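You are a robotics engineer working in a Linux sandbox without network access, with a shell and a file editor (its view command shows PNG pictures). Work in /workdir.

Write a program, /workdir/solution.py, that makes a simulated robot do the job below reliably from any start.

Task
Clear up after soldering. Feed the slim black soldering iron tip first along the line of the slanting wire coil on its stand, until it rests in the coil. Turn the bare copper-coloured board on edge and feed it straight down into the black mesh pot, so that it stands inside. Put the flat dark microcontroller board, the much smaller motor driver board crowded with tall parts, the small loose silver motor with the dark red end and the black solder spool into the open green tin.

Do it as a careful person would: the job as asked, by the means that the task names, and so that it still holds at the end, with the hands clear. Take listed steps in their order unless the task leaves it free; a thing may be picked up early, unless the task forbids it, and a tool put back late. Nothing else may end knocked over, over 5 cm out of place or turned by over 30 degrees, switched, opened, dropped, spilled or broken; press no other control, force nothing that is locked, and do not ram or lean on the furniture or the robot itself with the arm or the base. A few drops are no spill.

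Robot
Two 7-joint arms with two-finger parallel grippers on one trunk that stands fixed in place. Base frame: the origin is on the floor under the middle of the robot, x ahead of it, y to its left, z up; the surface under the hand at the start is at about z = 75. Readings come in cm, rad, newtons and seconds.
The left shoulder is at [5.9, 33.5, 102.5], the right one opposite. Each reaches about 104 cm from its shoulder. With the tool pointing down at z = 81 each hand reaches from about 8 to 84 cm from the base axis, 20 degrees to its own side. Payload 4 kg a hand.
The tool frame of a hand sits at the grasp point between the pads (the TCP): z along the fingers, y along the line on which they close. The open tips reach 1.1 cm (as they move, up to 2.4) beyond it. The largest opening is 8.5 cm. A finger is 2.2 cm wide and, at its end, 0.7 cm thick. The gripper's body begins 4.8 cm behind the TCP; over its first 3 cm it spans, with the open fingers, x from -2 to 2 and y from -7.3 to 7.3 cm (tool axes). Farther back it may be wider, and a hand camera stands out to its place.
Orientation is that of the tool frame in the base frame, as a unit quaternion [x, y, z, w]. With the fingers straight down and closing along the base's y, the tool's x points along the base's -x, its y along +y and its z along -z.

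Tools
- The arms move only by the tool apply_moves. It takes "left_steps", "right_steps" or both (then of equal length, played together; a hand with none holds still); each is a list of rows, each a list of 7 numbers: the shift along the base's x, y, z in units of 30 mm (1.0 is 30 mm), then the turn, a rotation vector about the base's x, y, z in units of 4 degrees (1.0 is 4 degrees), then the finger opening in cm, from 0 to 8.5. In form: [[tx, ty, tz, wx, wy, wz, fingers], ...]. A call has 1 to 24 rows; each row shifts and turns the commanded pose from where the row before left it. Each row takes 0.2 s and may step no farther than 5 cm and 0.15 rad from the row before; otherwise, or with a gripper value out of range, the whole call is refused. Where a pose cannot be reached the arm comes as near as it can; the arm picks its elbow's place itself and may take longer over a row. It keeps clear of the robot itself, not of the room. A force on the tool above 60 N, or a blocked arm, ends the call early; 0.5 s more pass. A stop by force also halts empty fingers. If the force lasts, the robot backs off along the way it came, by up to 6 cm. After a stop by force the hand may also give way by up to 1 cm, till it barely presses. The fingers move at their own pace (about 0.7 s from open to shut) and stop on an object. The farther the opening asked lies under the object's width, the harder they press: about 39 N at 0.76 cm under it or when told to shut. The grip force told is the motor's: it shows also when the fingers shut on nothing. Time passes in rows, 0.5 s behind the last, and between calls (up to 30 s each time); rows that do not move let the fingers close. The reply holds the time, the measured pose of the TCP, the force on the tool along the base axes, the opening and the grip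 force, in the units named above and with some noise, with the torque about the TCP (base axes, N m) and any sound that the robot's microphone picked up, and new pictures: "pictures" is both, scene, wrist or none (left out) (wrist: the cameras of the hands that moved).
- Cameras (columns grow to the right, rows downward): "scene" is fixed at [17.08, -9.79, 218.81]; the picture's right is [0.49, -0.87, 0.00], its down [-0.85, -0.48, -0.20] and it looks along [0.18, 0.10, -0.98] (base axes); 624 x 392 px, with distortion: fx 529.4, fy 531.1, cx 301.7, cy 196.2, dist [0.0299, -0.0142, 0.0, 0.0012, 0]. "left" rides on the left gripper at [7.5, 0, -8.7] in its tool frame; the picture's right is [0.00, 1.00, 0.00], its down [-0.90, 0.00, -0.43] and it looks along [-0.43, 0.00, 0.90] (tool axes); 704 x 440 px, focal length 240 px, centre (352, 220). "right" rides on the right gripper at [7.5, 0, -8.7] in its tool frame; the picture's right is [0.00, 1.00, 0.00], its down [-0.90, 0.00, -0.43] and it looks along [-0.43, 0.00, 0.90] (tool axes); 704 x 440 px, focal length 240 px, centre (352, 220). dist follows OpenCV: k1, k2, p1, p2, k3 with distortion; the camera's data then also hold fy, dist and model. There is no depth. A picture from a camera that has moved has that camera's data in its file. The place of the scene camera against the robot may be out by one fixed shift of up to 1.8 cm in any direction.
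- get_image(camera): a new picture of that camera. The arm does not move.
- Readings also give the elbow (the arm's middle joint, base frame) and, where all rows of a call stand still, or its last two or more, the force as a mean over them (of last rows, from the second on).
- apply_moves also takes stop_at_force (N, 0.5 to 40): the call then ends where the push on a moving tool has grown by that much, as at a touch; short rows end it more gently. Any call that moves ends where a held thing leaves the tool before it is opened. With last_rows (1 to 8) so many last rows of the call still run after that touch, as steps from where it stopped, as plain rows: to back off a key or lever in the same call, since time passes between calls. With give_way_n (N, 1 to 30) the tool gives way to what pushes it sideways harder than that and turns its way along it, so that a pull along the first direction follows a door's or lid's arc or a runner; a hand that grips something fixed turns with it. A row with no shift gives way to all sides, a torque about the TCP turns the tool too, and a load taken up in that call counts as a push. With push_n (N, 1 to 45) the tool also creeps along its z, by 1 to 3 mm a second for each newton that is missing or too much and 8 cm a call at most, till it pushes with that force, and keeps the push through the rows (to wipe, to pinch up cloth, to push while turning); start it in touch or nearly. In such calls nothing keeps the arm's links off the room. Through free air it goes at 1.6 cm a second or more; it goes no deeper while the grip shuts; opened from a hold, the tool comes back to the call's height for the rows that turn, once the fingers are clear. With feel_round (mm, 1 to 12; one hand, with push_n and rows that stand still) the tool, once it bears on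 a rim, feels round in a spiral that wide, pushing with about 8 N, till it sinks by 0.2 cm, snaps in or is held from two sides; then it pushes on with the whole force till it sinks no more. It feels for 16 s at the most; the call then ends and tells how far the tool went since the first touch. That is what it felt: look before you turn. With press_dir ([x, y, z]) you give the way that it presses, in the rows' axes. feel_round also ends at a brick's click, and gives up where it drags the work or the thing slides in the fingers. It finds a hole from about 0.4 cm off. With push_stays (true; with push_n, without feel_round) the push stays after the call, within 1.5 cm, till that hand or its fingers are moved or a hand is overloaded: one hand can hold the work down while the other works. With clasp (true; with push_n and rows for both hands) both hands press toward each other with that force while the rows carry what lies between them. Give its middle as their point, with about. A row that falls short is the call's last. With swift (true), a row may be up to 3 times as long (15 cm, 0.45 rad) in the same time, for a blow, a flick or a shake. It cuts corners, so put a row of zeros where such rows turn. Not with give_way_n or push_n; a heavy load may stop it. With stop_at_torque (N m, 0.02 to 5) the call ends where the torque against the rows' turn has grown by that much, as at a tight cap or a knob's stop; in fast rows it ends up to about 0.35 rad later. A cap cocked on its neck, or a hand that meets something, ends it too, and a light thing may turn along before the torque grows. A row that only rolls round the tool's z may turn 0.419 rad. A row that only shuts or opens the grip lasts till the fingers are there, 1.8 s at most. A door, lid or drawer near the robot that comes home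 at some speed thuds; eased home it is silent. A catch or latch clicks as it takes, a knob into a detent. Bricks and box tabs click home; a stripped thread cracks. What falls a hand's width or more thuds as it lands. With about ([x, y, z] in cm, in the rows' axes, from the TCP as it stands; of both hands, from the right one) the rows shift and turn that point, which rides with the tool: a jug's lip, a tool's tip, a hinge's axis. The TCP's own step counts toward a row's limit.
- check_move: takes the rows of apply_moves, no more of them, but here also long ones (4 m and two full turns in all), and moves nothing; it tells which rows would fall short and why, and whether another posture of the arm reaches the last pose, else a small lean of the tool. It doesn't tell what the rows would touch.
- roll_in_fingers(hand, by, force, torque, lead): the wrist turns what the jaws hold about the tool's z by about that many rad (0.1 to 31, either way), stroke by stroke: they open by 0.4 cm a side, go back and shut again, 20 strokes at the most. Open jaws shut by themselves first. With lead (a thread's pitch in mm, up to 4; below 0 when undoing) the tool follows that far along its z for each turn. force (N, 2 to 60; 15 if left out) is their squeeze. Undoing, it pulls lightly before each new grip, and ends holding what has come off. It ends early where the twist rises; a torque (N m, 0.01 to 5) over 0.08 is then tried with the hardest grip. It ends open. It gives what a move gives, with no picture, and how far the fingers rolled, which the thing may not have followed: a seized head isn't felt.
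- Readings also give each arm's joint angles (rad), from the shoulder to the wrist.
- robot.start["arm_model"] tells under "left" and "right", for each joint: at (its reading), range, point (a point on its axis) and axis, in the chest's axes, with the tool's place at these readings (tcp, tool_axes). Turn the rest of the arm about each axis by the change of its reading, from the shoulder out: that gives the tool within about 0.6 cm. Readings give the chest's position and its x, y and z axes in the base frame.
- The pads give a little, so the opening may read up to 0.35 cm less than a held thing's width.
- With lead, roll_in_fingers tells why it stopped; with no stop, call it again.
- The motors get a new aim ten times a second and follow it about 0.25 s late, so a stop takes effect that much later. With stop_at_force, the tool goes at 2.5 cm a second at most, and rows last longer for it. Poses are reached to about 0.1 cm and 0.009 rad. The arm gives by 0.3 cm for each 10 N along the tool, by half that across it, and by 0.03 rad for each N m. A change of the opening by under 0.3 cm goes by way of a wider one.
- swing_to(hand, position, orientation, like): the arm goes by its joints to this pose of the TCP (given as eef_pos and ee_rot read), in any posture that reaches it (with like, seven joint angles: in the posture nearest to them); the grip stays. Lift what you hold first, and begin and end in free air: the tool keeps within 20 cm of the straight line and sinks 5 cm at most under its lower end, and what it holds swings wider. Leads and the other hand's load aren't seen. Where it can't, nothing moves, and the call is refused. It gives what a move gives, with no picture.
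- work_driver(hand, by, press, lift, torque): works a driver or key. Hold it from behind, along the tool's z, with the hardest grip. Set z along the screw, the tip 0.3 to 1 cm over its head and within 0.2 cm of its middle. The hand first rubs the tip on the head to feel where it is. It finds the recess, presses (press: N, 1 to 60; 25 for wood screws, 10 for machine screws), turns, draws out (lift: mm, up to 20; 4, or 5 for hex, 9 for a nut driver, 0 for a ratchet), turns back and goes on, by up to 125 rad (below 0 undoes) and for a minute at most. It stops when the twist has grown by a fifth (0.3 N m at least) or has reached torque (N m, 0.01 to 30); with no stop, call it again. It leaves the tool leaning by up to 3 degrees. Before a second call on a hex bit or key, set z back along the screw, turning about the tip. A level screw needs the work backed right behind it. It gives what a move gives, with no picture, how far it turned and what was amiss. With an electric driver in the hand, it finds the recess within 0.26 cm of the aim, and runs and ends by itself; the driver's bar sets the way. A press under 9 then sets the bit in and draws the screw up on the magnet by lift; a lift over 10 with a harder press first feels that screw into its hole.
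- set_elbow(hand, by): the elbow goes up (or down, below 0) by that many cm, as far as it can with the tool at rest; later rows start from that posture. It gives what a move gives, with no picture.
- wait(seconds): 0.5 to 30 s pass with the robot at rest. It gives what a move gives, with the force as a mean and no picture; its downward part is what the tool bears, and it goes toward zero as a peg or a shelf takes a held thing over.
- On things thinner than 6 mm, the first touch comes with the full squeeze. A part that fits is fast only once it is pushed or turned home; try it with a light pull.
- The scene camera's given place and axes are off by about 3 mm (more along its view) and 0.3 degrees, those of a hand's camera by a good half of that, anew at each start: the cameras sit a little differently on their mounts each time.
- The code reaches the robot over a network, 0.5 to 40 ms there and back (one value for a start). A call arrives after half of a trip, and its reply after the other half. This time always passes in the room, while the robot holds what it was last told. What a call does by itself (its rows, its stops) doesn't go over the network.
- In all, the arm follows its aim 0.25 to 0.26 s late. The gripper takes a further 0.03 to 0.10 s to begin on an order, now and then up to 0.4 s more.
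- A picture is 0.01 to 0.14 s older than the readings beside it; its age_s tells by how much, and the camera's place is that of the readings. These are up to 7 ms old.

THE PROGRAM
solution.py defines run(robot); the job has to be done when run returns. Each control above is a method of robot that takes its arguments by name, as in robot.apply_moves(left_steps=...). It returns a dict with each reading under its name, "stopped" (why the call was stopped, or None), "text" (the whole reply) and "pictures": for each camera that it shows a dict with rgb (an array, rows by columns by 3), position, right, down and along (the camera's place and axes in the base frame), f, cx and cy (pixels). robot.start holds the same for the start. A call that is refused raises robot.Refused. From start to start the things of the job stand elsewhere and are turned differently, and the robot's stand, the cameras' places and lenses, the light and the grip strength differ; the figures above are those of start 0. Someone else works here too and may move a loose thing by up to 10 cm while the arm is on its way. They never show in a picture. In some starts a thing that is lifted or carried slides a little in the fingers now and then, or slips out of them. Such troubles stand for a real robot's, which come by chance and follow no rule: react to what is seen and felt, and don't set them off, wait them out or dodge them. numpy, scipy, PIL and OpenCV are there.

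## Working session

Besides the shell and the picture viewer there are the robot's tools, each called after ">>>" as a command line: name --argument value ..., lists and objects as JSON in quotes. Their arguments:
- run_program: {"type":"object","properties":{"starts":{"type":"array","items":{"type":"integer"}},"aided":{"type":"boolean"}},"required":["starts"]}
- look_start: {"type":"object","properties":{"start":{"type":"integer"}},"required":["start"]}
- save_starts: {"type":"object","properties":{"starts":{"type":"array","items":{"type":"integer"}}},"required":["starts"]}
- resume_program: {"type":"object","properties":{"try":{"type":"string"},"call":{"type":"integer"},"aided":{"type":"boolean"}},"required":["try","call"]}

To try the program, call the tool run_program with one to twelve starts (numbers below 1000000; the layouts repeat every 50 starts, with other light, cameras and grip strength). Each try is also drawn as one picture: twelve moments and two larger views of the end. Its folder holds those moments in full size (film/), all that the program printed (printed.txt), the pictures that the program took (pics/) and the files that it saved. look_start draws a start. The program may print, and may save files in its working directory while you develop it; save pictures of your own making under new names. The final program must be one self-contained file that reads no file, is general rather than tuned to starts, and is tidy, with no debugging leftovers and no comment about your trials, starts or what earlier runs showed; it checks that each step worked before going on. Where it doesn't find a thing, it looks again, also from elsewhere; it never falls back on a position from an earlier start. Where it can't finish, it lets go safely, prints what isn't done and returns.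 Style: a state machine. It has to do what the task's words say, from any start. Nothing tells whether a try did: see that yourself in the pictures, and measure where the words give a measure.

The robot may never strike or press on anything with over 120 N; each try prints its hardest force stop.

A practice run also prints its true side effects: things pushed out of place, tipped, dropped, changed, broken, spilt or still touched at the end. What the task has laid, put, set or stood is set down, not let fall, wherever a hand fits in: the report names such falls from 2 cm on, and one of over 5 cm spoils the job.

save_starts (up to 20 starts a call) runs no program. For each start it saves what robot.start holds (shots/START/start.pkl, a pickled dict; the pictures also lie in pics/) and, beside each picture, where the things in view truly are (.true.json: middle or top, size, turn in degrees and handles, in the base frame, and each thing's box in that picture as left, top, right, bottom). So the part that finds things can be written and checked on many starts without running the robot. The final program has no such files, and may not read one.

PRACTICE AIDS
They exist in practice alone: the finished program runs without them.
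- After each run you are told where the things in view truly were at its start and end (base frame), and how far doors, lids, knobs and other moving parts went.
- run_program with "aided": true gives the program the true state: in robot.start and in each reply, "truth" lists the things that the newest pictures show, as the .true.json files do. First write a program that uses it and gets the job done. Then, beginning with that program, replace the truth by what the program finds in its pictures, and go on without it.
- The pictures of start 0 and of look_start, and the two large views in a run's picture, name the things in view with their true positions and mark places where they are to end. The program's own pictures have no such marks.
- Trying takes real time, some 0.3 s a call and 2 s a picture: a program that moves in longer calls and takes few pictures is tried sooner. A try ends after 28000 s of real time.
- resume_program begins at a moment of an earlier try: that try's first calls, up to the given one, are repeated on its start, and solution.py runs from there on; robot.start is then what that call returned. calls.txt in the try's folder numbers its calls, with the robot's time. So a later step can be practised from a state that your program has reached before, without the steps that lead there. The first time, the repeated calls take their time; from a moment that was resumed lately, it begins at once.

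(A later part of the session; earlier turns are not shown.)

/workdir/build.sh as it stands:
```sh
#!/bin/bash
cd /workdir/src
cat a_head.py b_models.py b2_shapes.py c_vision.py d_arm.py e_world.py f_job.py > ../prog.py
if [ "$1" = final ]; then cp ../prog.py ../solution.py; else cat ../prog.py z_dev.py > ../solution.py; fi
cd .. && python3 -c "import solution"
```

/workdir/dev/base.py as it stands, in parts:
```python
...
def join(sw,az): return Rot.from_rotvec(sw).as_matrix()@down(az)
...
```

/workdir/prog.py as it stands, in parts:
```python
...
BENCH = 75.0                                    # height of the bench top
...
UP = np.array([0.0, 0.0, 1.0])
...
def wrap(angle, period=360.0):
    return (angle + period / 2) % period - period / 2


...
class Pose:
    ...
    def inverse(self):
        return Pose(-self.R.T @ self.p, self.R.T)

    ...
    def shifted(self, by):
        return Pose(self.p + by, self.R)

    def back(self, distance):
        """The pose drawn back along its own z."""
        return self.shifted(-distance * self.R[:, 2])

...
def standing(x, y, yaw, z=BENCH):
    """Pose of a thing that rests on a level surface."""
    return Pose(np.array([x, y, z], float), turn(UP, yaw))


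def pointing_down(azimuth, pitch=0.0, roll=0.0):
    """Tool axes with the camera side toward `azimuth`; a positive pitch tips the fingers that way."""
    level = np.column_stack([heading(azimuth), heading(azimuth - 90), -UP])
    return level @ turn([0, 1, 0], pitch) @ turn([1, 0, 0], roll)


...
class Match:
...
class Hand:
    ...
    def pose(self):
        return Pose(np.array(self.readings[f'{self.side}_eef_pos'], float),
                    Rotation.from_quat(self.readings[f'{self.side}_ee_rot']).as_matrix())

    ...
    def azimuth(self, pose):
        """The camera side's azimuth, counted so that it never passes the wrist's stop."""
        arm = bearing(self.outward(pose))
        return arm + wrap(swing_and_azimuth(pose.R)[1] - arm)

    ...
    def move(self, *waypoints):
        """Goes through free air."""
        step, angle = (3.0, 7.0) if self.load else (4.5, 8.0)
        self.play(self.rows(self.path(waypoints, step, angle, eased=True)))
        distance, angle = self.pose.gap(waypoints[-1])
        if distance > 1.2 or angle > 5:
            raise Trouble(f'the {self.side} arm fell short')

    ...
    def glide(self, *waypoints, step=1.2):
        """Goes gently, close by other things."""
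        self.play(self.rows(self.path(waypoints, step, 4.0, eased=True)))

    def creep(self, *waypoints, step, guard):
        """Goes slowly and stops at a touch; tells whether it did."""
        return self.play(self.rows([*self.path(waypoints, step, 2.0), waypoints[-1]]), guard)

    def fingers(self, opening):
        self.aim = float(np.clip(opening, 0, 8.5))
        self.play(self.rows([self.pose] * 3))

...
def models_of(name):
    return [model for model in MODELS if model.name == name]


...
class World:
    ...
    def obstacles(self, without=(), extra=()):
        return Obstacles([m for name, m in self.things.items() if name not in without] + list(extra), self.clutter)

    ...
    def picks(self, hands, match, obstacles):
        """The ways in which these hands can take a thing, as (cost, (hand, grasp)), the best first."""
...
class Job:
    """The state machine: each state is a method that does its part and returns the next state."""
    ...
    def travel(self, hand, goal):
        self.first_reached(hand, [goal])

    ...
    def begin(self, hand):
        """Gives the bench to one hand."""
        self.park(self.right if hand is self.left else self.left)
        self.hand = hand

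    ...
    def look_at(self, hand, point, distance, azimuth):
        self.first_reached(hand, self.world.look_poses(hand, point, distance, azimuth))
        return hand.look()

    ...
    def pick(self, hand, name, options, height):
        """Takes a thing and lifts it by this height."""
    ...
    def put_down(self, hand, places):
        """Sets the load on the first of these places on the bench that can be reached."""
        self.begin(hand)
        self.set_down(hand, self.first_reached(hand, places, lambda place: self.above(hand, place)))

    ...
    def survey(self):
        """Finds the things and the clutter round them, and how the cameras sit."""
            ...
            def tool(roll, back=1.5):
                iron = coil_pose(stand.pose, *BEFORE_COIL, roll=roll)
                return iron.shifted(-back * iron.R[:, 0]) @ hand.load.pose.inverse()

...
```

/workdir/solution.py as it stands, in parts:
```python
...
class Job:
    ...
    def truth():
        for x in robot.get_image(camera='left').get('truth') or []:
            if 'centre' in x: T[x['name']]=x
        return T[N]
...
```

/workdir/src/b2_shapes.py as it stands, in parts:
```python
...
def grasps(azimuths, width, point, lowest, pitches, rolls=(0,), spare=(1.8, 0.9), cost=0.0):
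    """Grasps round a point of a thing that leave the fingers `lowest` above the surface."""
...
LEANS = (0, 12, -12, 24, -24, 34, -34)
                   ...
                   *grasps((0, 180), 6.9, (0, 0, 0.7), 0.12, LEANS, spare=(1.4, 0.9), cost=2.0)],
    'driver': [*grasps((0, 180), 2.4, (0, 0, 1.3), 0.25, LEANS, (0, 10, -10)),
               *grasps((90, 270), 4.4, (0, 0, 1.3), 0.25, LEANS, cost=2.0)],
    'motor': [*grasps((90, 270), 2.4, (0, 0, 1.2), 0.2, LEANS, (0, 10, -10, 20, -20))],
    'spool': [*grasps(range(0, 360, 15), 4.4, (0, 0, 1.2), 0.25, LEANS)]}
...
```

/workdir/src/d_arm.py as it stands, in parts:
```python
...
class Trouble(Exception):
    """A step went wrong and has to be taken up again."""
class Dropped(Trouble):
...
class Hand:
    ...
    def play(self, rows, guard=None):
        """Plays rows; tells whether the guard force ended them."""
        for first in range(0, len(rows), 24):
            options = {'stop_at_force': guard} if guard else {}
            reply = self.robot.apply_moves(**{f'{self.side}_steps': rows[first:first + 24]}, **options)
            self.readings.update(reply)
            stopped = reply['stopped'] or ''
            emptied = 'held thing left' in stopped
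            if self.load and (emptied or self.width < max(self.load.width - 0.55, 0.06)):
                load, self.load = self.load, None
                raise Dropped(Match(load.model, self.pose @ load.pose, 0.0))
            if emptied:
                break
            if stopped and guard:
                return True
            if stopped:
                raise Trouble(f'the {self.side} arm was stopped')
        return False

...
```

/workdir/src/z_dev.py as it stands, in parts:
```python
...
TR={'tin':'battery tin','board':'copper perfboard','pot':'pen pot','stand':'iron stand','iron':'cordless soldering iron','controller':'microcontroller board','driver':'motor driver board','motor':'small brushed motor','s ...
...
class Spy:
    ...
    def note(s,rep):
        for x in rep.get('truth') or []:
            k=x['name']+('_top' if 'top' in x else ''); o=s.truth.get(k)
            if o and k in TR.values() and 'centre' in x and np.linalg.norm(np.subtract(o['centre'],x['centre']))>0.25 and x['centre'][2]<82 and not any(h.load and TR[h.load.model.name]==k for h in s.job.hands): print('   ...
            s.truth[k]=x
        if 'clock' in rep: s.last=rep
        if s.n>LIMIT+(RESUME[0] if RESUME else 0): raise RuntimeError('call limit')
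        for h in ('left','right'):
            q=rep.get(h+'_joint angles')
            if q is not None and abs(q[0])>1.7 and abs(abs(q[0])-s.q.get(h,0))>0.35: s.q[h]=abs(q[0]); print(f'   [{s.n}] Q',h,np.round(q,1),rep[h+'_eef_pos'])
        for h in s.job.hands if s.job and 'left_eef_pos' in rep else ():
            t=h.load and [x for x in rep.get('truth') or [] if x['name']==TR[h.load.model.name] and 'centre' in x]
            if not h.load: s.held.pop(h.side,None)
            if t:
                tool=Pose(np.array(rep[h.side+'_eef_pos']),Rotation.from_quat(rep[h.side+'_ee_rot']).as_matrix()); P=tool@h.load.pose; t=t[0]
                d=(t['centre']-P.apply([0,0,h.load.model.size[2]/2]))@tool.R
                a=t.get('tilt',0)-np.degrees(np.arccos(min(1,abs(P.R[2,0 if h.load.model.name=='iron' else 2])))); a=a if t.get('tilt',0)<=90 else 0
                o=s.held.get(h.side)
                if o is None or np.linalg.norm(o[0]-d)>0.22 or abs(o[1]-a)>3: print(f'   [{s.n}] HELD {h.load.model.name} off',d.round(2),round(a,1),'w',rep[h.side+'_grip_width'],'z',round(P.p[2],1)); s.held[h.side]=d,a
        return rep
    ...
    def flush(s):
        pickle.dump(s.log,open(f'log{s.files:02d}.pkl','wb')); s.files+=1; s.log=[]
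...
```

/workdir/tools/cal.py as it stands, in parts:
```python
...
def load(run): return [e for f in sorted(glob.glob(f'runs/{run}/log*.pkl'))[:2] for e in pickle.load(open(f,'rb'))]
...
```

>>> run_program --starts '[80,130,180,230]' --aided true

```text
start 80: the program ran to its end; ended at 1033 s after 528 calls; force stops 0; side effects: driver board is still touched; picture: runs/031_start80/film.png
truly, at the start (base frame, cm): cordless soldering iron middle [43.8, -3.8, 75.6], turned -90.0 degrees; iron stand coil top [62.0, -1.0, 76.2], turned -90.0 degrees; copper perfboard middle [51.1, 1.6, 75.1], turned 170.0 degrees; pen pot top [51.8, -14.7, 75.4], turned 155.0 degrees; microcontroller board middle [48.0, 10.0, 75.7], turned -90.0 degrees; battery tin top [46.4, 21.6, 75.4], turned -6.0 degrees; motor driver board middle [65.6, 6.0, 76.4], turned -89.0 degrees; small brushed motor middle [46.1, 34.9, 76.2], turned 136.0 degrees; solder spool middle [55.7, 57.3, 76.7], turned -132.0 degrees; battery tin middle [46.4, 21.6, 77.5], turned -6.0 degrees; pen pot middle [51.8, -14.7, 79.9], turned 155.0 degrees; iron stand middle [62.0, -3.0, 78.2], turned -90.0 degrees; anticlockwise propeller middle [68.9, 63.5, 98.0], turned -90.0 degrees; front left motor middle [68.9, 63.5, 94.8], turned to 0.0 degrees (shut 0.0, open 360.0)
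truly, at the end (base frame, cm): cordless soldering iron middle [43.8, -3.8, 75.6], turned -90.0 degrees; iron stand coil top [62.0, -1.0, 76.2], turned -90.0 degrees; copper perfboard middle [51.1, 1.6, 75.1], turned 170.0 degrees; pen pot top [51.8, -14.7, 75.4], turned 155.0 degrees; microcontroller board middle [48.0, 10.0, 75.7], turned -90.0 degrees; battery tin top [46.4, 21.6, 75.4], turned -6.0 degrees; motor driver board middle [59.8, 12.7, 76.7], turned -162.0 degrees; small brushed motor middle [46.1, 34.9, 76.2], turned 136.0 degrees; solder spool middle [55.7, 57.3, 76.7], turned -132.0 degrees; iron stand middle [62.0, -3.0, 78.2], turned -90.0 degrees; battery tin middle [46.4, 21.6, 77.5], turned -6.0 degrees; data cable middle [72.5, -11.2, 75.3]; pen pot middle [51.8, -14.7, 79.9], turned 155.0 degrees
truly, parts that move: front left motor turns from 0 (shut) to 360 (open) degrees: 0 at the start, 0 to 0 on the way, 0 at the end; pitch stick turns from 0 (shut) to 24 (open) degrees: 0 at the start, 0 to 0 on the way, 0 at the end; roll gimbal turns from 0 (shut) to 24 (open) degrees: -0 at the start, -0 to -0 on the way, -0 at the end; iron power switch slides from 0 (shut) to 6 (open) mm: 0 at the start, 0 to 0 on the way, 0 at the end; transmitter power switch slides from 0 (shut) to 8 (open) mm: 0 at the start, 0 to 0 on the way, 0 at the end; bind button slides from 0 (shut) to 2 (open) mm: -0 at the start, -0 to -0 on the way, -0 at the end
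stuck ['0'] of 65

start 130: the program crashed; ended at 14 s after 5 calls; force stops 0; side effects: none; picture: runs/031_start130/film.png
truly, at the start (base frame, cm): cordless soldering iron middle [43.8, -3.8, 75.6], turned -90.0 degrees; iron stand coil top [62.0, -1.0, 76.2], turned -90.0 degrees; copper perfboard middle [51.1, 1.6, 75.1], turned 170.0 degrees; pen pot top [51.8, -14.7, 75.4], turned 155.0 degrees; microcontroller board middle [48.0, 10.0, 75.7], turned -90.0 degrees; battery tin top [46.4, 21.6, 75.4], turned -6.0 degrees; motor driver board middle [65.6, 6.0, 76.4], turned -89.0 degrees; small brushed motor middle [46.1, 34.9, 76.2], turned 136.0 degrees; solder spool middle [55.7, 57.3, 76.7], turned -132.0 degrees; pen pot middle [51.8, -14.7, 79.9], turned 155.0 degrees; battery tin middle [46.4, 21.6, 77.5], turned -6.0 degrees; iron stand middle [62.0, -3.0, 78.2], turned -90.0 degrees; anticlockwise propeller middle [68.9, 63.5, 98.0], turned -90.0 degrees; data cable middle [72.6, -11.2, 75.3]
truly, at the end (base frame, cm): cordless soldering iron middle [43.8, -3.8, 75.6], turned -90.0 degrees; iron stand coil top [62.0, -1.0, 76.2], turned -90.0 degrees; copper perfboard middle [51.1, 1.6, 75.1], turned 170.0 degrees; pen pot top [51.8, -14.7, 75.4], turned 155.0 degrees; microcontroller board middle [48.0, 10.0, 75.7], turned -90.0 degrees; battery tin top [46.4, 21.6, 75.4], turned -6.0 degrees; motor driver board middle [65.6, 6.0, 76.4], turned -89.0 degrees; small brushed motor middle [46.1, 34.9, 76.2], turned 136.0 degrees; solder spool middle [55.7, 57.3, 76.7], turned -132.0 degrees; battery tin middle [46.4, 21.6, 77.5], turned -6.0 degrees; pen pot middle [51.8, -14.7, 79.9], turned 155.0 degrees; iron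 stand middle [62.0, -3.0, 78.2], turned -90.0 degrees; round data plug middle [79.2, 13.2, 77.1], turned -14.0 degrees; anticlockwise propeller middle [68.9, 63.5, 98.0], turned -90.0 degrees; clockwise propeller middle [89.1, 38.4, 98.0], turned -90.0 degrees
Traceback (most recent call last):
  File "solution.py", line 2038, in run
    if k==0: h.move(tool.back(12))
             ~~~~~~^^^^^^^^^^^^^^^
  File "solution.py", line 982, in move
    raise Trouble(f'the {self.side} arm fell short')
<run_path>.Trouble: the left arm fell short

start 180: the program ran to its end; ended at 1627 s after 842 calls; force stops 0; side effects: driver board is still touched; picture: runs/031_start180/film.png
truly, at the start (base frame, cm): cordless soldering iron middle [43.8, -3.8, 75.6], turned -90.0 degrees; iron stand coil top [62.0, -1.0, 76.2], turned -90.0 degrees; copper perfboard middle [51.1, 1.6, 75.1], turned 170.0 degrees; pen pot top [51.8, -14.7, 75.4], turned 155.0 degrees; microcontroller board middle [48.0, 10.0, 75.7], turned -90.0 degrees; battery tin top [46.4, 21.6, 75.4], turned -6.0 degrees; motor driver board middle [65.6, 6.0, 76.4], turned -89.0 degrees; small brushed motor middle [46.1, 34.9, 76.2], turned 136.0 degrees; solder spool middle [55.7, 57.3, 76.7], turned -132.0 degrees; pen pot middle [51.8, -14.7, 79.9], turned 155.0 degrees; iron stand middle [62.0, -3.0, 78.2], turned -90.0 degrees; anticlockwise propeller middle [68.9, 63.5, 98.0], turned -90.0 degrees; front left motor middle [68.9, 63.5, 94.8], turned to 0.0 degrees (shut 0.0, open 360.0); battery tin middle [46.4, 21.6, 77.5], turned -6.0 degrees; data cable middle [72.6, -11.2, 75.3]; earphone splitter middle [71.6, 37.4, 75.3], turned 165.0 degrees
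truly, at the end (base frame, cm): cordless soldering iron middle [43.8, -3.8, 75.6], turned -90.0 degrees; iron stand coil top [62.0, -1.0, 76.2], turned -90.0 degrees; copper perfboard middle [51.1, 1.6, 75.1], turned 170.0 degrees; pen pot top [51.8, -14.7, 75.4], turned 155.0 degrees; microcontroller board middle [48.0, 10.0, 75.7], turned -90.0 degrees; battery tin top [46.4, 21.6, 75.4], turned -6.0 degrees; motor driver board middle [60.0, 11.2, 76.7], turned 0.0 degrees; small brushed motor middle [46.1, 34.9, 76.2], turned 136.0 degrees; solder spool middle [55.7, 57.3, 76.7], turned -132.0 degrees; iron stand middle [62.0, -3.0, 78.2], turned -90.0 degrees; battery tin middle [46.4, 21.6, 77.5], turned -6.0 degrees; data cable middle [72.6, -11.2, 75.3]; pen pot middle [51.8, -14.7, 79.9], turned 155.0 degrees
truly, parts that move: front left motor turns from 0 (shut) to 360 (open) degrees: 0 at the start, 0 to 0 on the way, 0 at the end; transmitter power switch slides from 0 (shut) to 8 (open) mm: 0 at the start, 0 to 0 on the way, 0 at the end; iron power switch slides from 0 (shut) to 6 (open) mm: 0 at the start, 0 to 0 on the way, 0 at the end; bind button slides from 0 (shut) to 2 (open) mm: -0 at the start, -0 to -0 on the way, -0 at the end; roll trim slider slides from -8 (shut) to 8 (open) mm: -0 at the start, -0 to -0 on the way, -0 at the end
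stuck ['0'] of 109

start 230: the program crashed; ended at 12 s after 3 calls; force stops 0; side effects: none; picture: runs/031_start230/film.png
truly, at the start (base frame, cm): cordless soldering iron middle [43.8, -3.8, 75.6], turned -90.0 degrees; iron stand coil top [62.0, -1.0, 76.2], turned -90.0 degrees; copper perfboard middle [51.1, 1.6, 75.1], turned 170.0 degrees; pen pot top [51.8, -14.7, 75.4], turned 155.0 degrees; microcontroller board middle [48.0, 10.0, 75.7], turned -90.0 degrees; battery tin top [46.4, 21.6, 75.4], turned -6.0 degrees; motor driver board middle [65.6, 6.0, 76.4], turned -89.0 degrees; small brushed motor middle [46.1, 34.9, 76.2], turned 136.0 degrees; solder spool middle [55.7, 57.3, 76.7], turned -132.0 degrees; battery tin middle [46.4, 21.6, 77.5], turned -6.0 degrees; pen pot middle [51.8, -14.7, 79.9], turned 155.0 degrees; earphone splitter middle [71.6, 37.4, 75.3], turned 165.0 degrees; iron stand middle [62.0, -3.0, 78.2], turned -90.0 degrees; transmitter power switch middle [79.6, 18.9, 81.0], slid to 0.0 (shut 0.0, open 0.8); anticlockwise propeller middle [68.9, 63.5, 98.0], turned -90.0 degrees; front left motor middle [68.9, 63.5, 94.8], turned to 0.0 degrees (shut 0.0, open 360.0)
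truly, at the end (base frame, cm): cordless soldering iron middle [43.8, -3.8, 75.6], turned -90.0 degrees; iron stand coil top [62.0, -1.0, 76.2], turned -90.0 degrees; copper perfboard middle [51.1, 1.6, 75.1], turned 170.0 degrees; pen pot top [51.8, -14.7, 75.4], turned 155.0 degrees; microcontroller board middle [48.0, 10.0, 75.7], turned -90.0 degrees; battery tin top [46.4, 21.6, 75.4], turned -6.0 degrees; motor driver board middle [65.6, 6.0, 76.4], turned -89.0 degrees; small brushed motor middle [46.1, 34.9, 76.2], turned 136.0 degrees; solder spool middle [55.7, 57.3, 76.7], turned -132.0 degrees; iron stand middle [62.0, -3.0, 78.2], turned -90.0 degrees; round data plug middle [79.2, 13.2, 77.1], turned -14.0 degrees; transmitter power switch middle [79.6, 18.9, 81.0], slid to 0.0 (shut 0.0, open 0.8); usb plug middle [77.3, -6.2, 75.4], turned 17.0 degrees; data cable middle [72.6, -11.2, 75.3]; pitch stick middle [87.8, 17.5, 82.2], turned to 0.0 degrees (shut 0.0, open 24.0); roll gimbal middle [87.8, 17.5, 79.8], turned to -0.0 degrees (shut 0.0, open 24.0)
truly, parts that move: transmitter power switch slides from 0 (shut) to 8 (open) mm: 0 at the start, 0 to 0 on the way, 0 at the end; front left motor turns from 0 (shut) to 360 (open) degrees: 0 at the start, 0 to 0 on the way, 0 at the end; pitch stick turns from 0 (shut) to 24 (open) degrees: 0 at the start, 0 to 0 on the way, 0 at the end; roll gimbal turns from 0 (shut) to 24 (open) degrees: -0 at the start, -0 to -0 on the way, -0 at the end
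Traceback (most recent call last):
  File "solution.py", line 2038, in run
    if k==0: h.move(tool.back(12))
             ~~~~~~^^^^^^^^^^^^^^^
  File "solution.py", line 982, in move
    raise Trouble(f'the {self.side} arm fell short')
<run_path>.Trouble: the left arm fell short
```

```bash
cd /workdir; for s in 80 180; do f=runs/031_start$s/trace.txt; grep -v moved $f | cut -c1-250; for v in 0 + - L; do echo "v $v: $(grep -F " $v roll" $f | grep moved | awk '{printf "%s/%s/%s ", $11,$13,$14}')"; done; done; ls runs/031_start80/pics | tail -14; ls runs/031_start180/pics | tail -14
```

```text
64 0 roll 10 pitch -12 az 180 w 2.03 2.03 STUCK {'name': 'motor driver board', 'centre': [61.0, 11.8, 80.3], 'size': [4.4, 2.4, 2.7], 'yaw': -163.0, 'tilt': 1, 'foot_top_z': [78.9, 81.7]}
   still stuck
v 0: 2.12/0.3/0 1.95/0.1/0 2.05/0.2/0 1.91/0.5/0 2.07/0.2/0 2.02/0.3/0 1.89/0.4/0 2.03/0.2/0 2.08/0.1/0 2.06/0.1/0 2.09/0.0/0 2.08/0.3/0 1.93/0.4/0 2.04/0.1/0 2.0/0.1/0 1.9/0.1/0 
v +: 2.01/0.1/0 1.9/0.4/0 2.04/0.1/0 2.01/0.4/0 1.99/0.4/0 2.05/0.1/0 2.03/0.3/0 2.0/0.4/0 2.01/0.1/0 1.86/0.6/0 1.94/0.3/0 1.84/0.5/0 2.16/0.1/0 2.18/0.0/0 1.99/0.5/0 1.96/0.4/0 
v -: 2.12/0.1/0 2.1/0.3/0 1.96/0.1/0 1.88/0.4/0 2.02/0.1/0 1.98/0.1/0 2.0/0.4/0 1.94/0.0/0 2.27/0.1/0 1.99/0.1/0 1.95/0.1/0 2.17/0.1/0 2.05/0.1/0 1.96/0.2/0 1.94/0.3/0 1.95/0.4/0 
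v L: 4.27/0.1/0 4.31/0.2/0 4.21/0.2/0 4.16/0.1/0 4.28/0.2/0 4.33/0.3/0 4.28/0.0/0 4.33/0.1/0 4.31/0.1/0 4.26/0.0/0 4.34/0.1/0 4.18/0.2/0 4.15/0.2/0 3.96/0.7/0 4.28/0.1/0 4.19/0.1/0 
3 L roll 0 pitch 0 az 90 w 4.19 3.13 SLIP
6 - roll 10 pitch 0 az 0 w 1.97 1.06 SLIP
43 L roll 0 pitch 12 az -90 w 4.33 3.08 SLIP
44 0 roll 10 pitch -12 az 180 w 1.96 1.09 SLIP
48 0 roll 0 pitch 0 az 0 w 2.05 1.18 SLIP
108 0 roll -10 pitch 12 az 0 w 2.03 2.03 STUCK {'name': 'motor driver board', 'centre': [59.1, 12.1, 80.4], 'size': [4.4, 2.4, 2.7], 'yaw': 0.0, 'tilt': 2, 'foot_top_z': [79.0, 81.8]}
   still stuck
v 0: 2.13/0.2/0 2.1/0.2/0 2.09/0.1/0 1.87/0.3/0 2.09/0.1/0 2.05/0.1/0 2.08/0.2/0 1.97/0.2/0 2.05/0.3/0 2.05/0.1/0 2.08/0.3/0 2.12/0.2/0 2.11/0.2/0 1.99/0.3/0 1.94/0.1/0 1.92/0.4/0 2.03/0.2/0 2.02/0.2/0 2.04/0.4/0 2.09/0.2/0 1.89/0.4/0 2.07/0.3/0 2.14/0.1/0 2.07/0.1/0 2.2/0.1/0 
v +: 1.97/0.1/0 2.02/0.1/0 1.99/0.2/0 2.05/0.2/0 2.01/0.3/0 1.97/0.5/0 1.97/0.5/0 1.96/0.3/0 1.93/0.3/0 2.0/0.4/0 1.97/0.3/0 1.99/0.4/0 1.92/0.3/0 2.05/0.1/0 2.06/0.3/0 1.96/0.3/0 2.02/0.2/0 2.01/0.3/0 1.89/0.5/0 2.1/0.2/0 2.33/0.1/0 1.96/0.2/0 1.88/0.3/0 2.0/0.4/0 2.06/0.6/0 2.02/0.1/0 2.01/0.3/0 
v -: 2.06/0.1/0 1.99/0.1/0 1.89/0.5/0 1.95/0.1/0 2.0/0.2/0 2.08/0.2/0 2.02/0.1/0 1.93/0.4/0 2.02/0.1/0 1.93/0.2/0 2.09/0.1/0 2.1/0.2/0 1.96/0.4/0 1.95/0.1/0 1.99/0.3/0 2.08/0.2/0 2.13/0.2/0 1.91/0.2/0 1.95/0.3/0 2.27/0.1/0 1.95/0.3/0 1.96/0.3/0 2.01/0.0/0 2.05/0.2/0 1.94/0.4/0 2.1/0.1/0 
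v L: 4.23/0.3/0 4.3/0.1/0 4.14/0.3/0 4.29/0.3/0 4.25/0.1/0 4.25/0.1/0 4.14/0.1/0 4.31/0.2/0 4.3/0.0/0 4.29/0.1/0 4.23/0.1/0 4.24/0.0/0 4.28/0.1/0 4.28/0.0/0 4.27/0.2/0 4.19/0.1/0 4.3/0.0/0 4.21/0.1/0 4.22/0.3/0 4.28/0.2/0 4.25/0.0/0 4.22/0.2/0 4.32/0.1/0 4.27/0.0/0 4.31/0.2/0 
551_left.json
551_left.png
555_left.json
555_left.png
560_left.json
560_left.png
565_left.json
565_left.png
570_left.json
570_left.png
579_left.json
579_left.png
583_left.json
583_left.png
874_left.json
874_left.png
878_left.json
878_left.png
883_left.json
883_left.png
888_left.json
888_left.png
894_left.json
894_left.png
902_left.json
902_left.png
906_left.json
906_left.png
```

```bash
cd /workdir; python3 - <<'E'
import cv2,numpy as np
ims=[cv2.imread(f'runs/{n}_left.png')[170:330,272:432] for n in ('031_start80/pics/555','031_start80/pics/560','031_start80/pics/583','031_start180/pics/878','031_start180/pics/883','031_start180/pics/906')]
ims=[cv2.resize((np.clip(i/255.,0,1)**0.6*255).astype(np.uint8),None,fx=3,fy=3,interpolation=cv2.INTER_CUBIC) for i in ims]
cv2.imwrite('v/pp.png',np.vstack([np.hstack(ims[:3]),np.hstack(ims[3:])]))
E
```

```text
(no output)
```

View /workdir/v/pp.png

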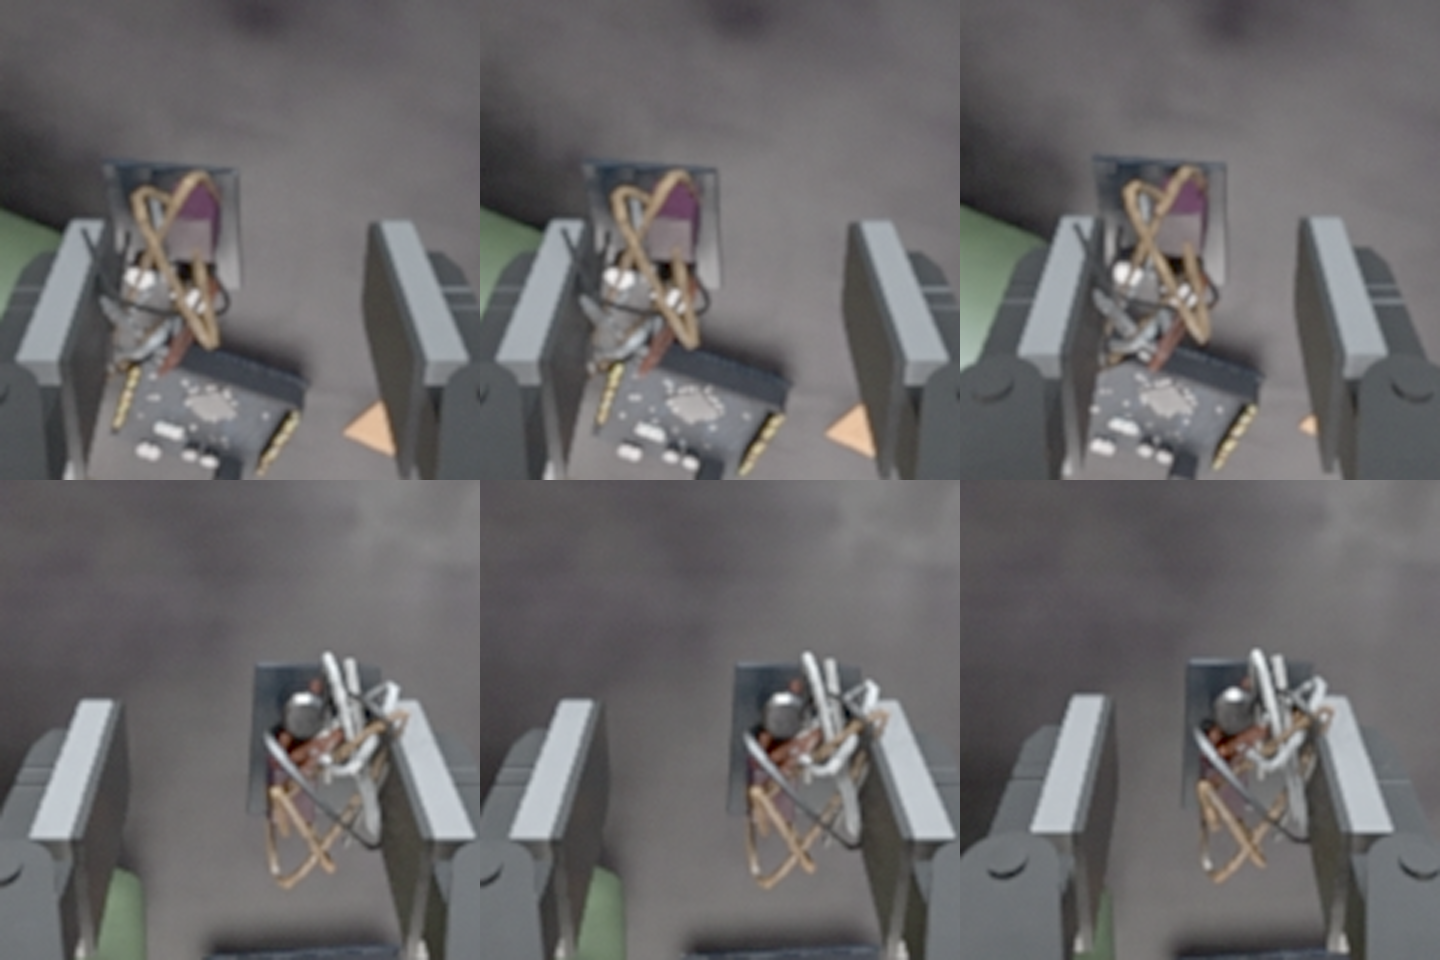

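```bash
cd /workdir; python3 - <<'E'
from tools.ed import *
sub('b2_shapes.py',"""    'driver': [*grasps((0, 180), 2.4, (0, 0, 1.3), 0.25, LEANS, (0, 10, -10)),
               *grasps((90, 270), 4.4, (0, 0, 1.3), 0.25, LEANS, cost=2.0)],
""","""    'driver': [*grasps((90, 270), 4.3, (0, 0, 1.3), 0.25, LEANS),
               # off the middle, where a pad would fit between two of the stiff wires and be caught
               *(grasp for x in (0.75, -0.75) for grasp in grasps((0, 180), 2.3, (x, 0, 1.3), 0.25, LEANS, (0, 10, -10), cost=0.2))],
""")
sub('d_arm.py',"""            if self.load and (emptied or self.width < max(self.load.width - 0.55, 0.06)):
                load, self.load = self.load, None
                raise Dropped(Match(load.model, self.pose @ load.pose, 0.0))
""","""            if self.load and (emptied or self.width < self.aim + min(0.2, self.load.width / 2)):
                load, self.load = self.load, None
                raise Dropped(Match(load.model, self.pose @ load.pose, 0.0))
            if self.load and self.width < self.load.width - 0.55:
                self.load = replace(self.load, width=self.width)
                raise Trouble(f'the {self.load.model.name} has turned in the fingers')
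""")
E
./build.sh; cat tools/dat.py | head -40; python3 - <<'E'
from tools.eye import *
import json,glob
for s in range(40):
    T={}
    for f in glob.glob(f'shots/{s}/pics/*scene.true.json')+glob.glob(f'shots/{s}/*scene.true.json'):
        d=json.load(open(f)); d=d if isinstance(d,list) else d.get('things',d)
        for x in d:
            if 'centre' in x: T[x['name']]=x
    print(s,' '.join(f"{k[:3]}({T[v]['centre'][0]:.0f},{T[v]['centre'][1]:.0f})" for k,v in TR.items() if v in T))
E
```

```text
import pickle,cv2,numpy as np,glob
from tools.mont import mont,save
def log(run):
    L=[]
    for f in sorted(glob.glob(f'/workdir/runs/{run}/log*.pkl')): L+=pickle.load(open(f,'rb'))
    for s in L: s['pic']['rgb']=cv2.imdecode(s['pic'].pop('png'),1)
    return L
def tag(im,t):
    im=im.copy(); cv2.putText(im,t,(4,14),0,0.45,(255,255,0)); return im
0 tin(50,22) boa(50,-7) sta(57,-8) iro(39,-9) con(40,-17) dri(66,16) mot(39,19) spo(37,37)
1 tin(65,14) boa(56,-18) pot(56,-51) sta(67,-8) iro(49,-9) con(48,21) dri(63,2) mot(55,35) spo(48,29)
2 tin(47,22) boa(53,-24) pot(39,-48) sta(57,-8) iro(39,-9) con(46,-1) dri(57,4) mot(40,49) spo(54,52)
3 tin(50,27) boa(61,-16) sta(62,-3) iro(44,-4) con(51,11) dri(69,20) mot(44,53) spo(42,46)
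4 tin(50,20) boa(49,-18) pot(48,-36) sta(57,-8) iro(39,-9) con(39,0) dri(68,20) mot(52,33) spo(48,45)
5 tin(56,18) boa(44,-37) pot(52,-28) sta(62,-8) iro(44,-9) con(44,-3) dri(56,1) mot(47,40) spo(54,37)
6 tin(48,42) boa(44,-22) pot(55,-32) sta(62,-3) iro(44,-4) con(63,27) dri(43,2) mot(45,30) spo(47,56)
7 tin(56,20) boa(55,-18) sta(67,-8) iro(49,-9) con(74,13) dri(65,-2) mot(66,45) spo(58,39)
8 tin(55,22) boa(45,-33) pot(53,-42) sta(62,-8) iro(44,-9) con(49,2) dri(70,15) mot(45,14) spo(54,35)
9 tin(62,19) boa(52,-38) pot(61,-20) sta(67,-8) iro(49,-9) con(50,4) dri(60,2) mot(54,44) spo(77,25)
10 tin(54,14) boa(44,-21) pot(61,-21) sta(62,-8) iro(44,-9) con(43,-4) dri(43,21) mot(51,52) spo(45,53)
11 tin(55,28) boa(66,-30) sta(67,-8) iro(49,-9) con(50,3) dri(62,-16) mot(58,44) spo(77,24)
12 tin(44,18) boa(55,-30) pot(56,-47) sta(57,-13) iro(39,-14) con(38,2) dri(59,6) mot(51,48) spo(53,34)
13 tin(55,22) boa(52,-21) pot(60,-36) sta(62,-8) iro(44,-9) con(58,2) dri(44,21) mot(52,54) spo(45,48)
14 tin(57,22) boa(63,-17) pot(56,-28) sta(67,-8) iro(49,-9) con(50,4) dri(61,3) mot(59,52) spo(51,46)
15 tin(52,33) boa(52,-11) pot(57,-30) sta(67,-3) iro(49,-4) con(49,2) dri(69,15) mot(57,56) spo(48,53)
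16 tin(43,26) boa(40,-13) pot(47,-24) sta(57,-3) iro(39,-4) con(46,9) dri(57,8) mot(57,24) spo(55,45)
17 tin(51,25) boa(60,-14) pot(46,-33) sta(62,-3) iro(44,-4) con(50,-10) dri(53,-2) mot(69,29) spo(46,57)
18 tin(54,20) boa(67,-18) pot(61,-45) sta(67,-8) iro(49,-9) con(56,-2) dri(69,9) mot(58,40) spo(52,44)
19 tin(64,12) boa(52,-40) pot(51,-25) sta(67,-13) iro(49,-14) con(48,2) dri(60,-13) mot(46,40) spo(58,40)
20 tin(57,15) boa(65,-42) pot(62,-52) sta(67,-13) iro(49,-14) con(49,-5) dri(60,-6) mot(66,32) spo(60,40)
21 tin(56,21) boa(49,-29) pot(66,-18) sta(67,-8) iro(49,-9) con(54,-18) dri(55,-2) mot(66,49) spo(58,46)
22 tin(50,11) boa(39,-27) pot(58,-45) sta(57,-8) iro(39,-9) con(38,5) dri(65,17) mot(51,46) spo(50,53)
23 tin(52,24) boa(44,-17) pot(46,-42) sta(62,-8) iro(44,-9) con(53,1) dri(55,-12) mot(46,37) spo(50,47)
24 tin(62,22) boa(62,-15) pot(46,-19) sta(62,-3) iro(44,-4) con(44,15) dri(49,22) mot(43,57) spo(43,48)
25 tin(46,18) boa(41,-34) pot(51,-48) sta(57,-13) iro(39,-14) con(38,-3) dri(52,-12) mot(40,47) spo(47,34)
26 tin(56,21) boa(48,-18) sta(67,-8) iro(49,-9) con(53,-1) dri(74,14) mot(49,53) spo(49,35)
27 tin(53,19) boa(57,-20) pot(54,-34) sta(62,-8) iro(44,-9) con(52,2) dri(74,18) mot(70,23) spo(45,37)
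28 tin(48,23) boa(43,-18) pot(53,-31) sta(62,-8) iro(44,-9) con(50,8) dri(63,19) mot(66,25) spo(48,45)
29 tin(55,28) boa(57,-20) sta(67,-8) iro(49,-9) con(55,11) dri(65,-1) mot(53,53) spo(74,24)
30 tin(46,22) boa(51,2) pot(52,-15) sta(62,-3) iro(44,-4) con(48,10) dri(66,6) mot(46,35) spo(56,57)
31 tin(46,26) boa(44,-37) iro(44,-4) con(47,5) dri(58,8) mot(52,55) spo(56,49)
32 tin(45,34) boa(39,-36) pot(52,-31) sta(57,-3) iro(39,-4) con(51,-12) dri(44,8) mot(38,20) spo(52,52)
33 tin(64,14) boa(51,-38) sta(62,-13) iro(44,-14) con(53,-6) dri(56,3) mot(42,17) spo(48,23)
34 tin(47,21) boa(47,-42) pot(61,-46) sta(62,-13) iro(44,-14) con(52,-1) dri(65,-22) mot(56,37) spo(60,45)
35 tin(49,17) boa(47,-16) pot(46,-47) sta(62,-8) iro(44,-9) con(69,17) dri(62,-2) mot(61,47) spo(49,37)
36 tin(57,27) boa(52,-39) sta(67,-3) iro(49,-4) con(54,8) dri(65,13) mot(52,43) spo(55,58)
37 tin(56,15) boa(50,-31) pot(64,-23) sta(67,-13) iro(49,-14) con(54,-7) dri(69,9) mot(65,49) spo(47,43)
38 tin(52,21) boa(52,-24) pot(51,-43) sta(67,-8) iro(49,-9) con(60,2) dri(62,-7) mot(49,43) spo(77,21)
39 tin(60,22) boa(53,-27) pot(68,-50) sta(67,-8) iro(49,-9) con(49,3) dri(48,14) mot(59,39) spo(57,47)
```

```bash
cd /workdir; cat > dev/tumble.py <<'E'
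LIMIT=900
def run(robot):
    spy=Spy(robot); j=spy.job=Job(spy); spy.state='survey'; j.survey(); h=j.left; j.begin(h); W=j.world
    rng=np.random.default_rng(int(abs(robot.start['left_eef_pos'][0]*1000))); S=np.array([54,12,BENCH]); out=open('trace.txt','w')
    def say(*a): print(*a,file=out,flush=True)
    names=list(rng.permutation(['driver','motor','spool','controller']))
    def look(n,c,azs):
        j.subject=n; spy.state='odd'
        for az in azs: j.look_at(h,np.array([*c[:2],BENCH+1]),20,az)
        return spy.truth[TR[n]]
    try:
      for n in names:
        origin=W.things[n].pose.p.copy()
        j.pick(h,n,lambda:(g for _,(_,g) in W.picks([h],W.things[n],W.obstacles(without=[n]))),6.3)
        j.put_down(h,[standing(*S[:2],y) for y in sorted(range(0,360,30),key=lambda y:abs(h.azimuth(standing(*S[:2],y)@h.load.pose.inverse())))]); del W.things[n]
        t=look(n,S,[0])
        for k in range(5):
            c=np.array(t['centre']); 
            if c[2]<70 or np.linalg.norm(c[:2]-S[:2])>7: break
            az=t['yaw']+(90 if n!='driver' or k<3 else 0); az=wrap(az-10,180)+10
            if n=='spool' and t.get('tilt',0)%180<20: az=0
            if n=='motor' and 70<t.get('tilt',0)<110: az=0
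            last=k==4
            g=next(grasps((az,),4,(*c[:2],max(c[2]-BENCH,0.7)),0.2,(0 if last else -15,))); tool=g.tool.shifted(BENCH*UP)
            h.aim=8.4 if n=='controller' else 6.5
            h.move(tool.back(6)); h.creep(tool,step=0.8,guard=4); h.fingers(0); w=h.width
            if last:
                j.travel(h,Pose(np.array([*origin[:2],86]),pointing_down(0))); h.creep(h.pose.shifted((tool.p[2]-86)*UP),step=0.8,guard=2); h.fingers(h.width+1); h.glide(h.pose.back(8))
                W.things[n]=Match(models_of(n)[0],standing(*origin[:2],0),1); break
            z=(83.5 if n=='controller' else 81); pitch=rng.uniform(60,85) if n!='controller' else 88
            h.move(h.pose.shifted(6*UP),Pose(np.array([S[0],S[1],z+1]),pointing_down(0,20)),Pose(np.array([S[0],S[1],z]),pointing_down(0,pitch))); h.fingers(8.4)
            h.move(Pose(np.array([S[0]-4,S[1],z+6]),pointing_down(0,30)))
            t=look(n,S,[0]); t=look(n,t['centre'],[-35,35]); say(spy.n,n,k,'w',w,t)
    except Exception: say(traceback.format_exc())
    spy.flush()
E
cat prog.py src/z_dev.py dev/tumble.py > solution.py; python3 -c "import solution"
```

```text
(no output)
```

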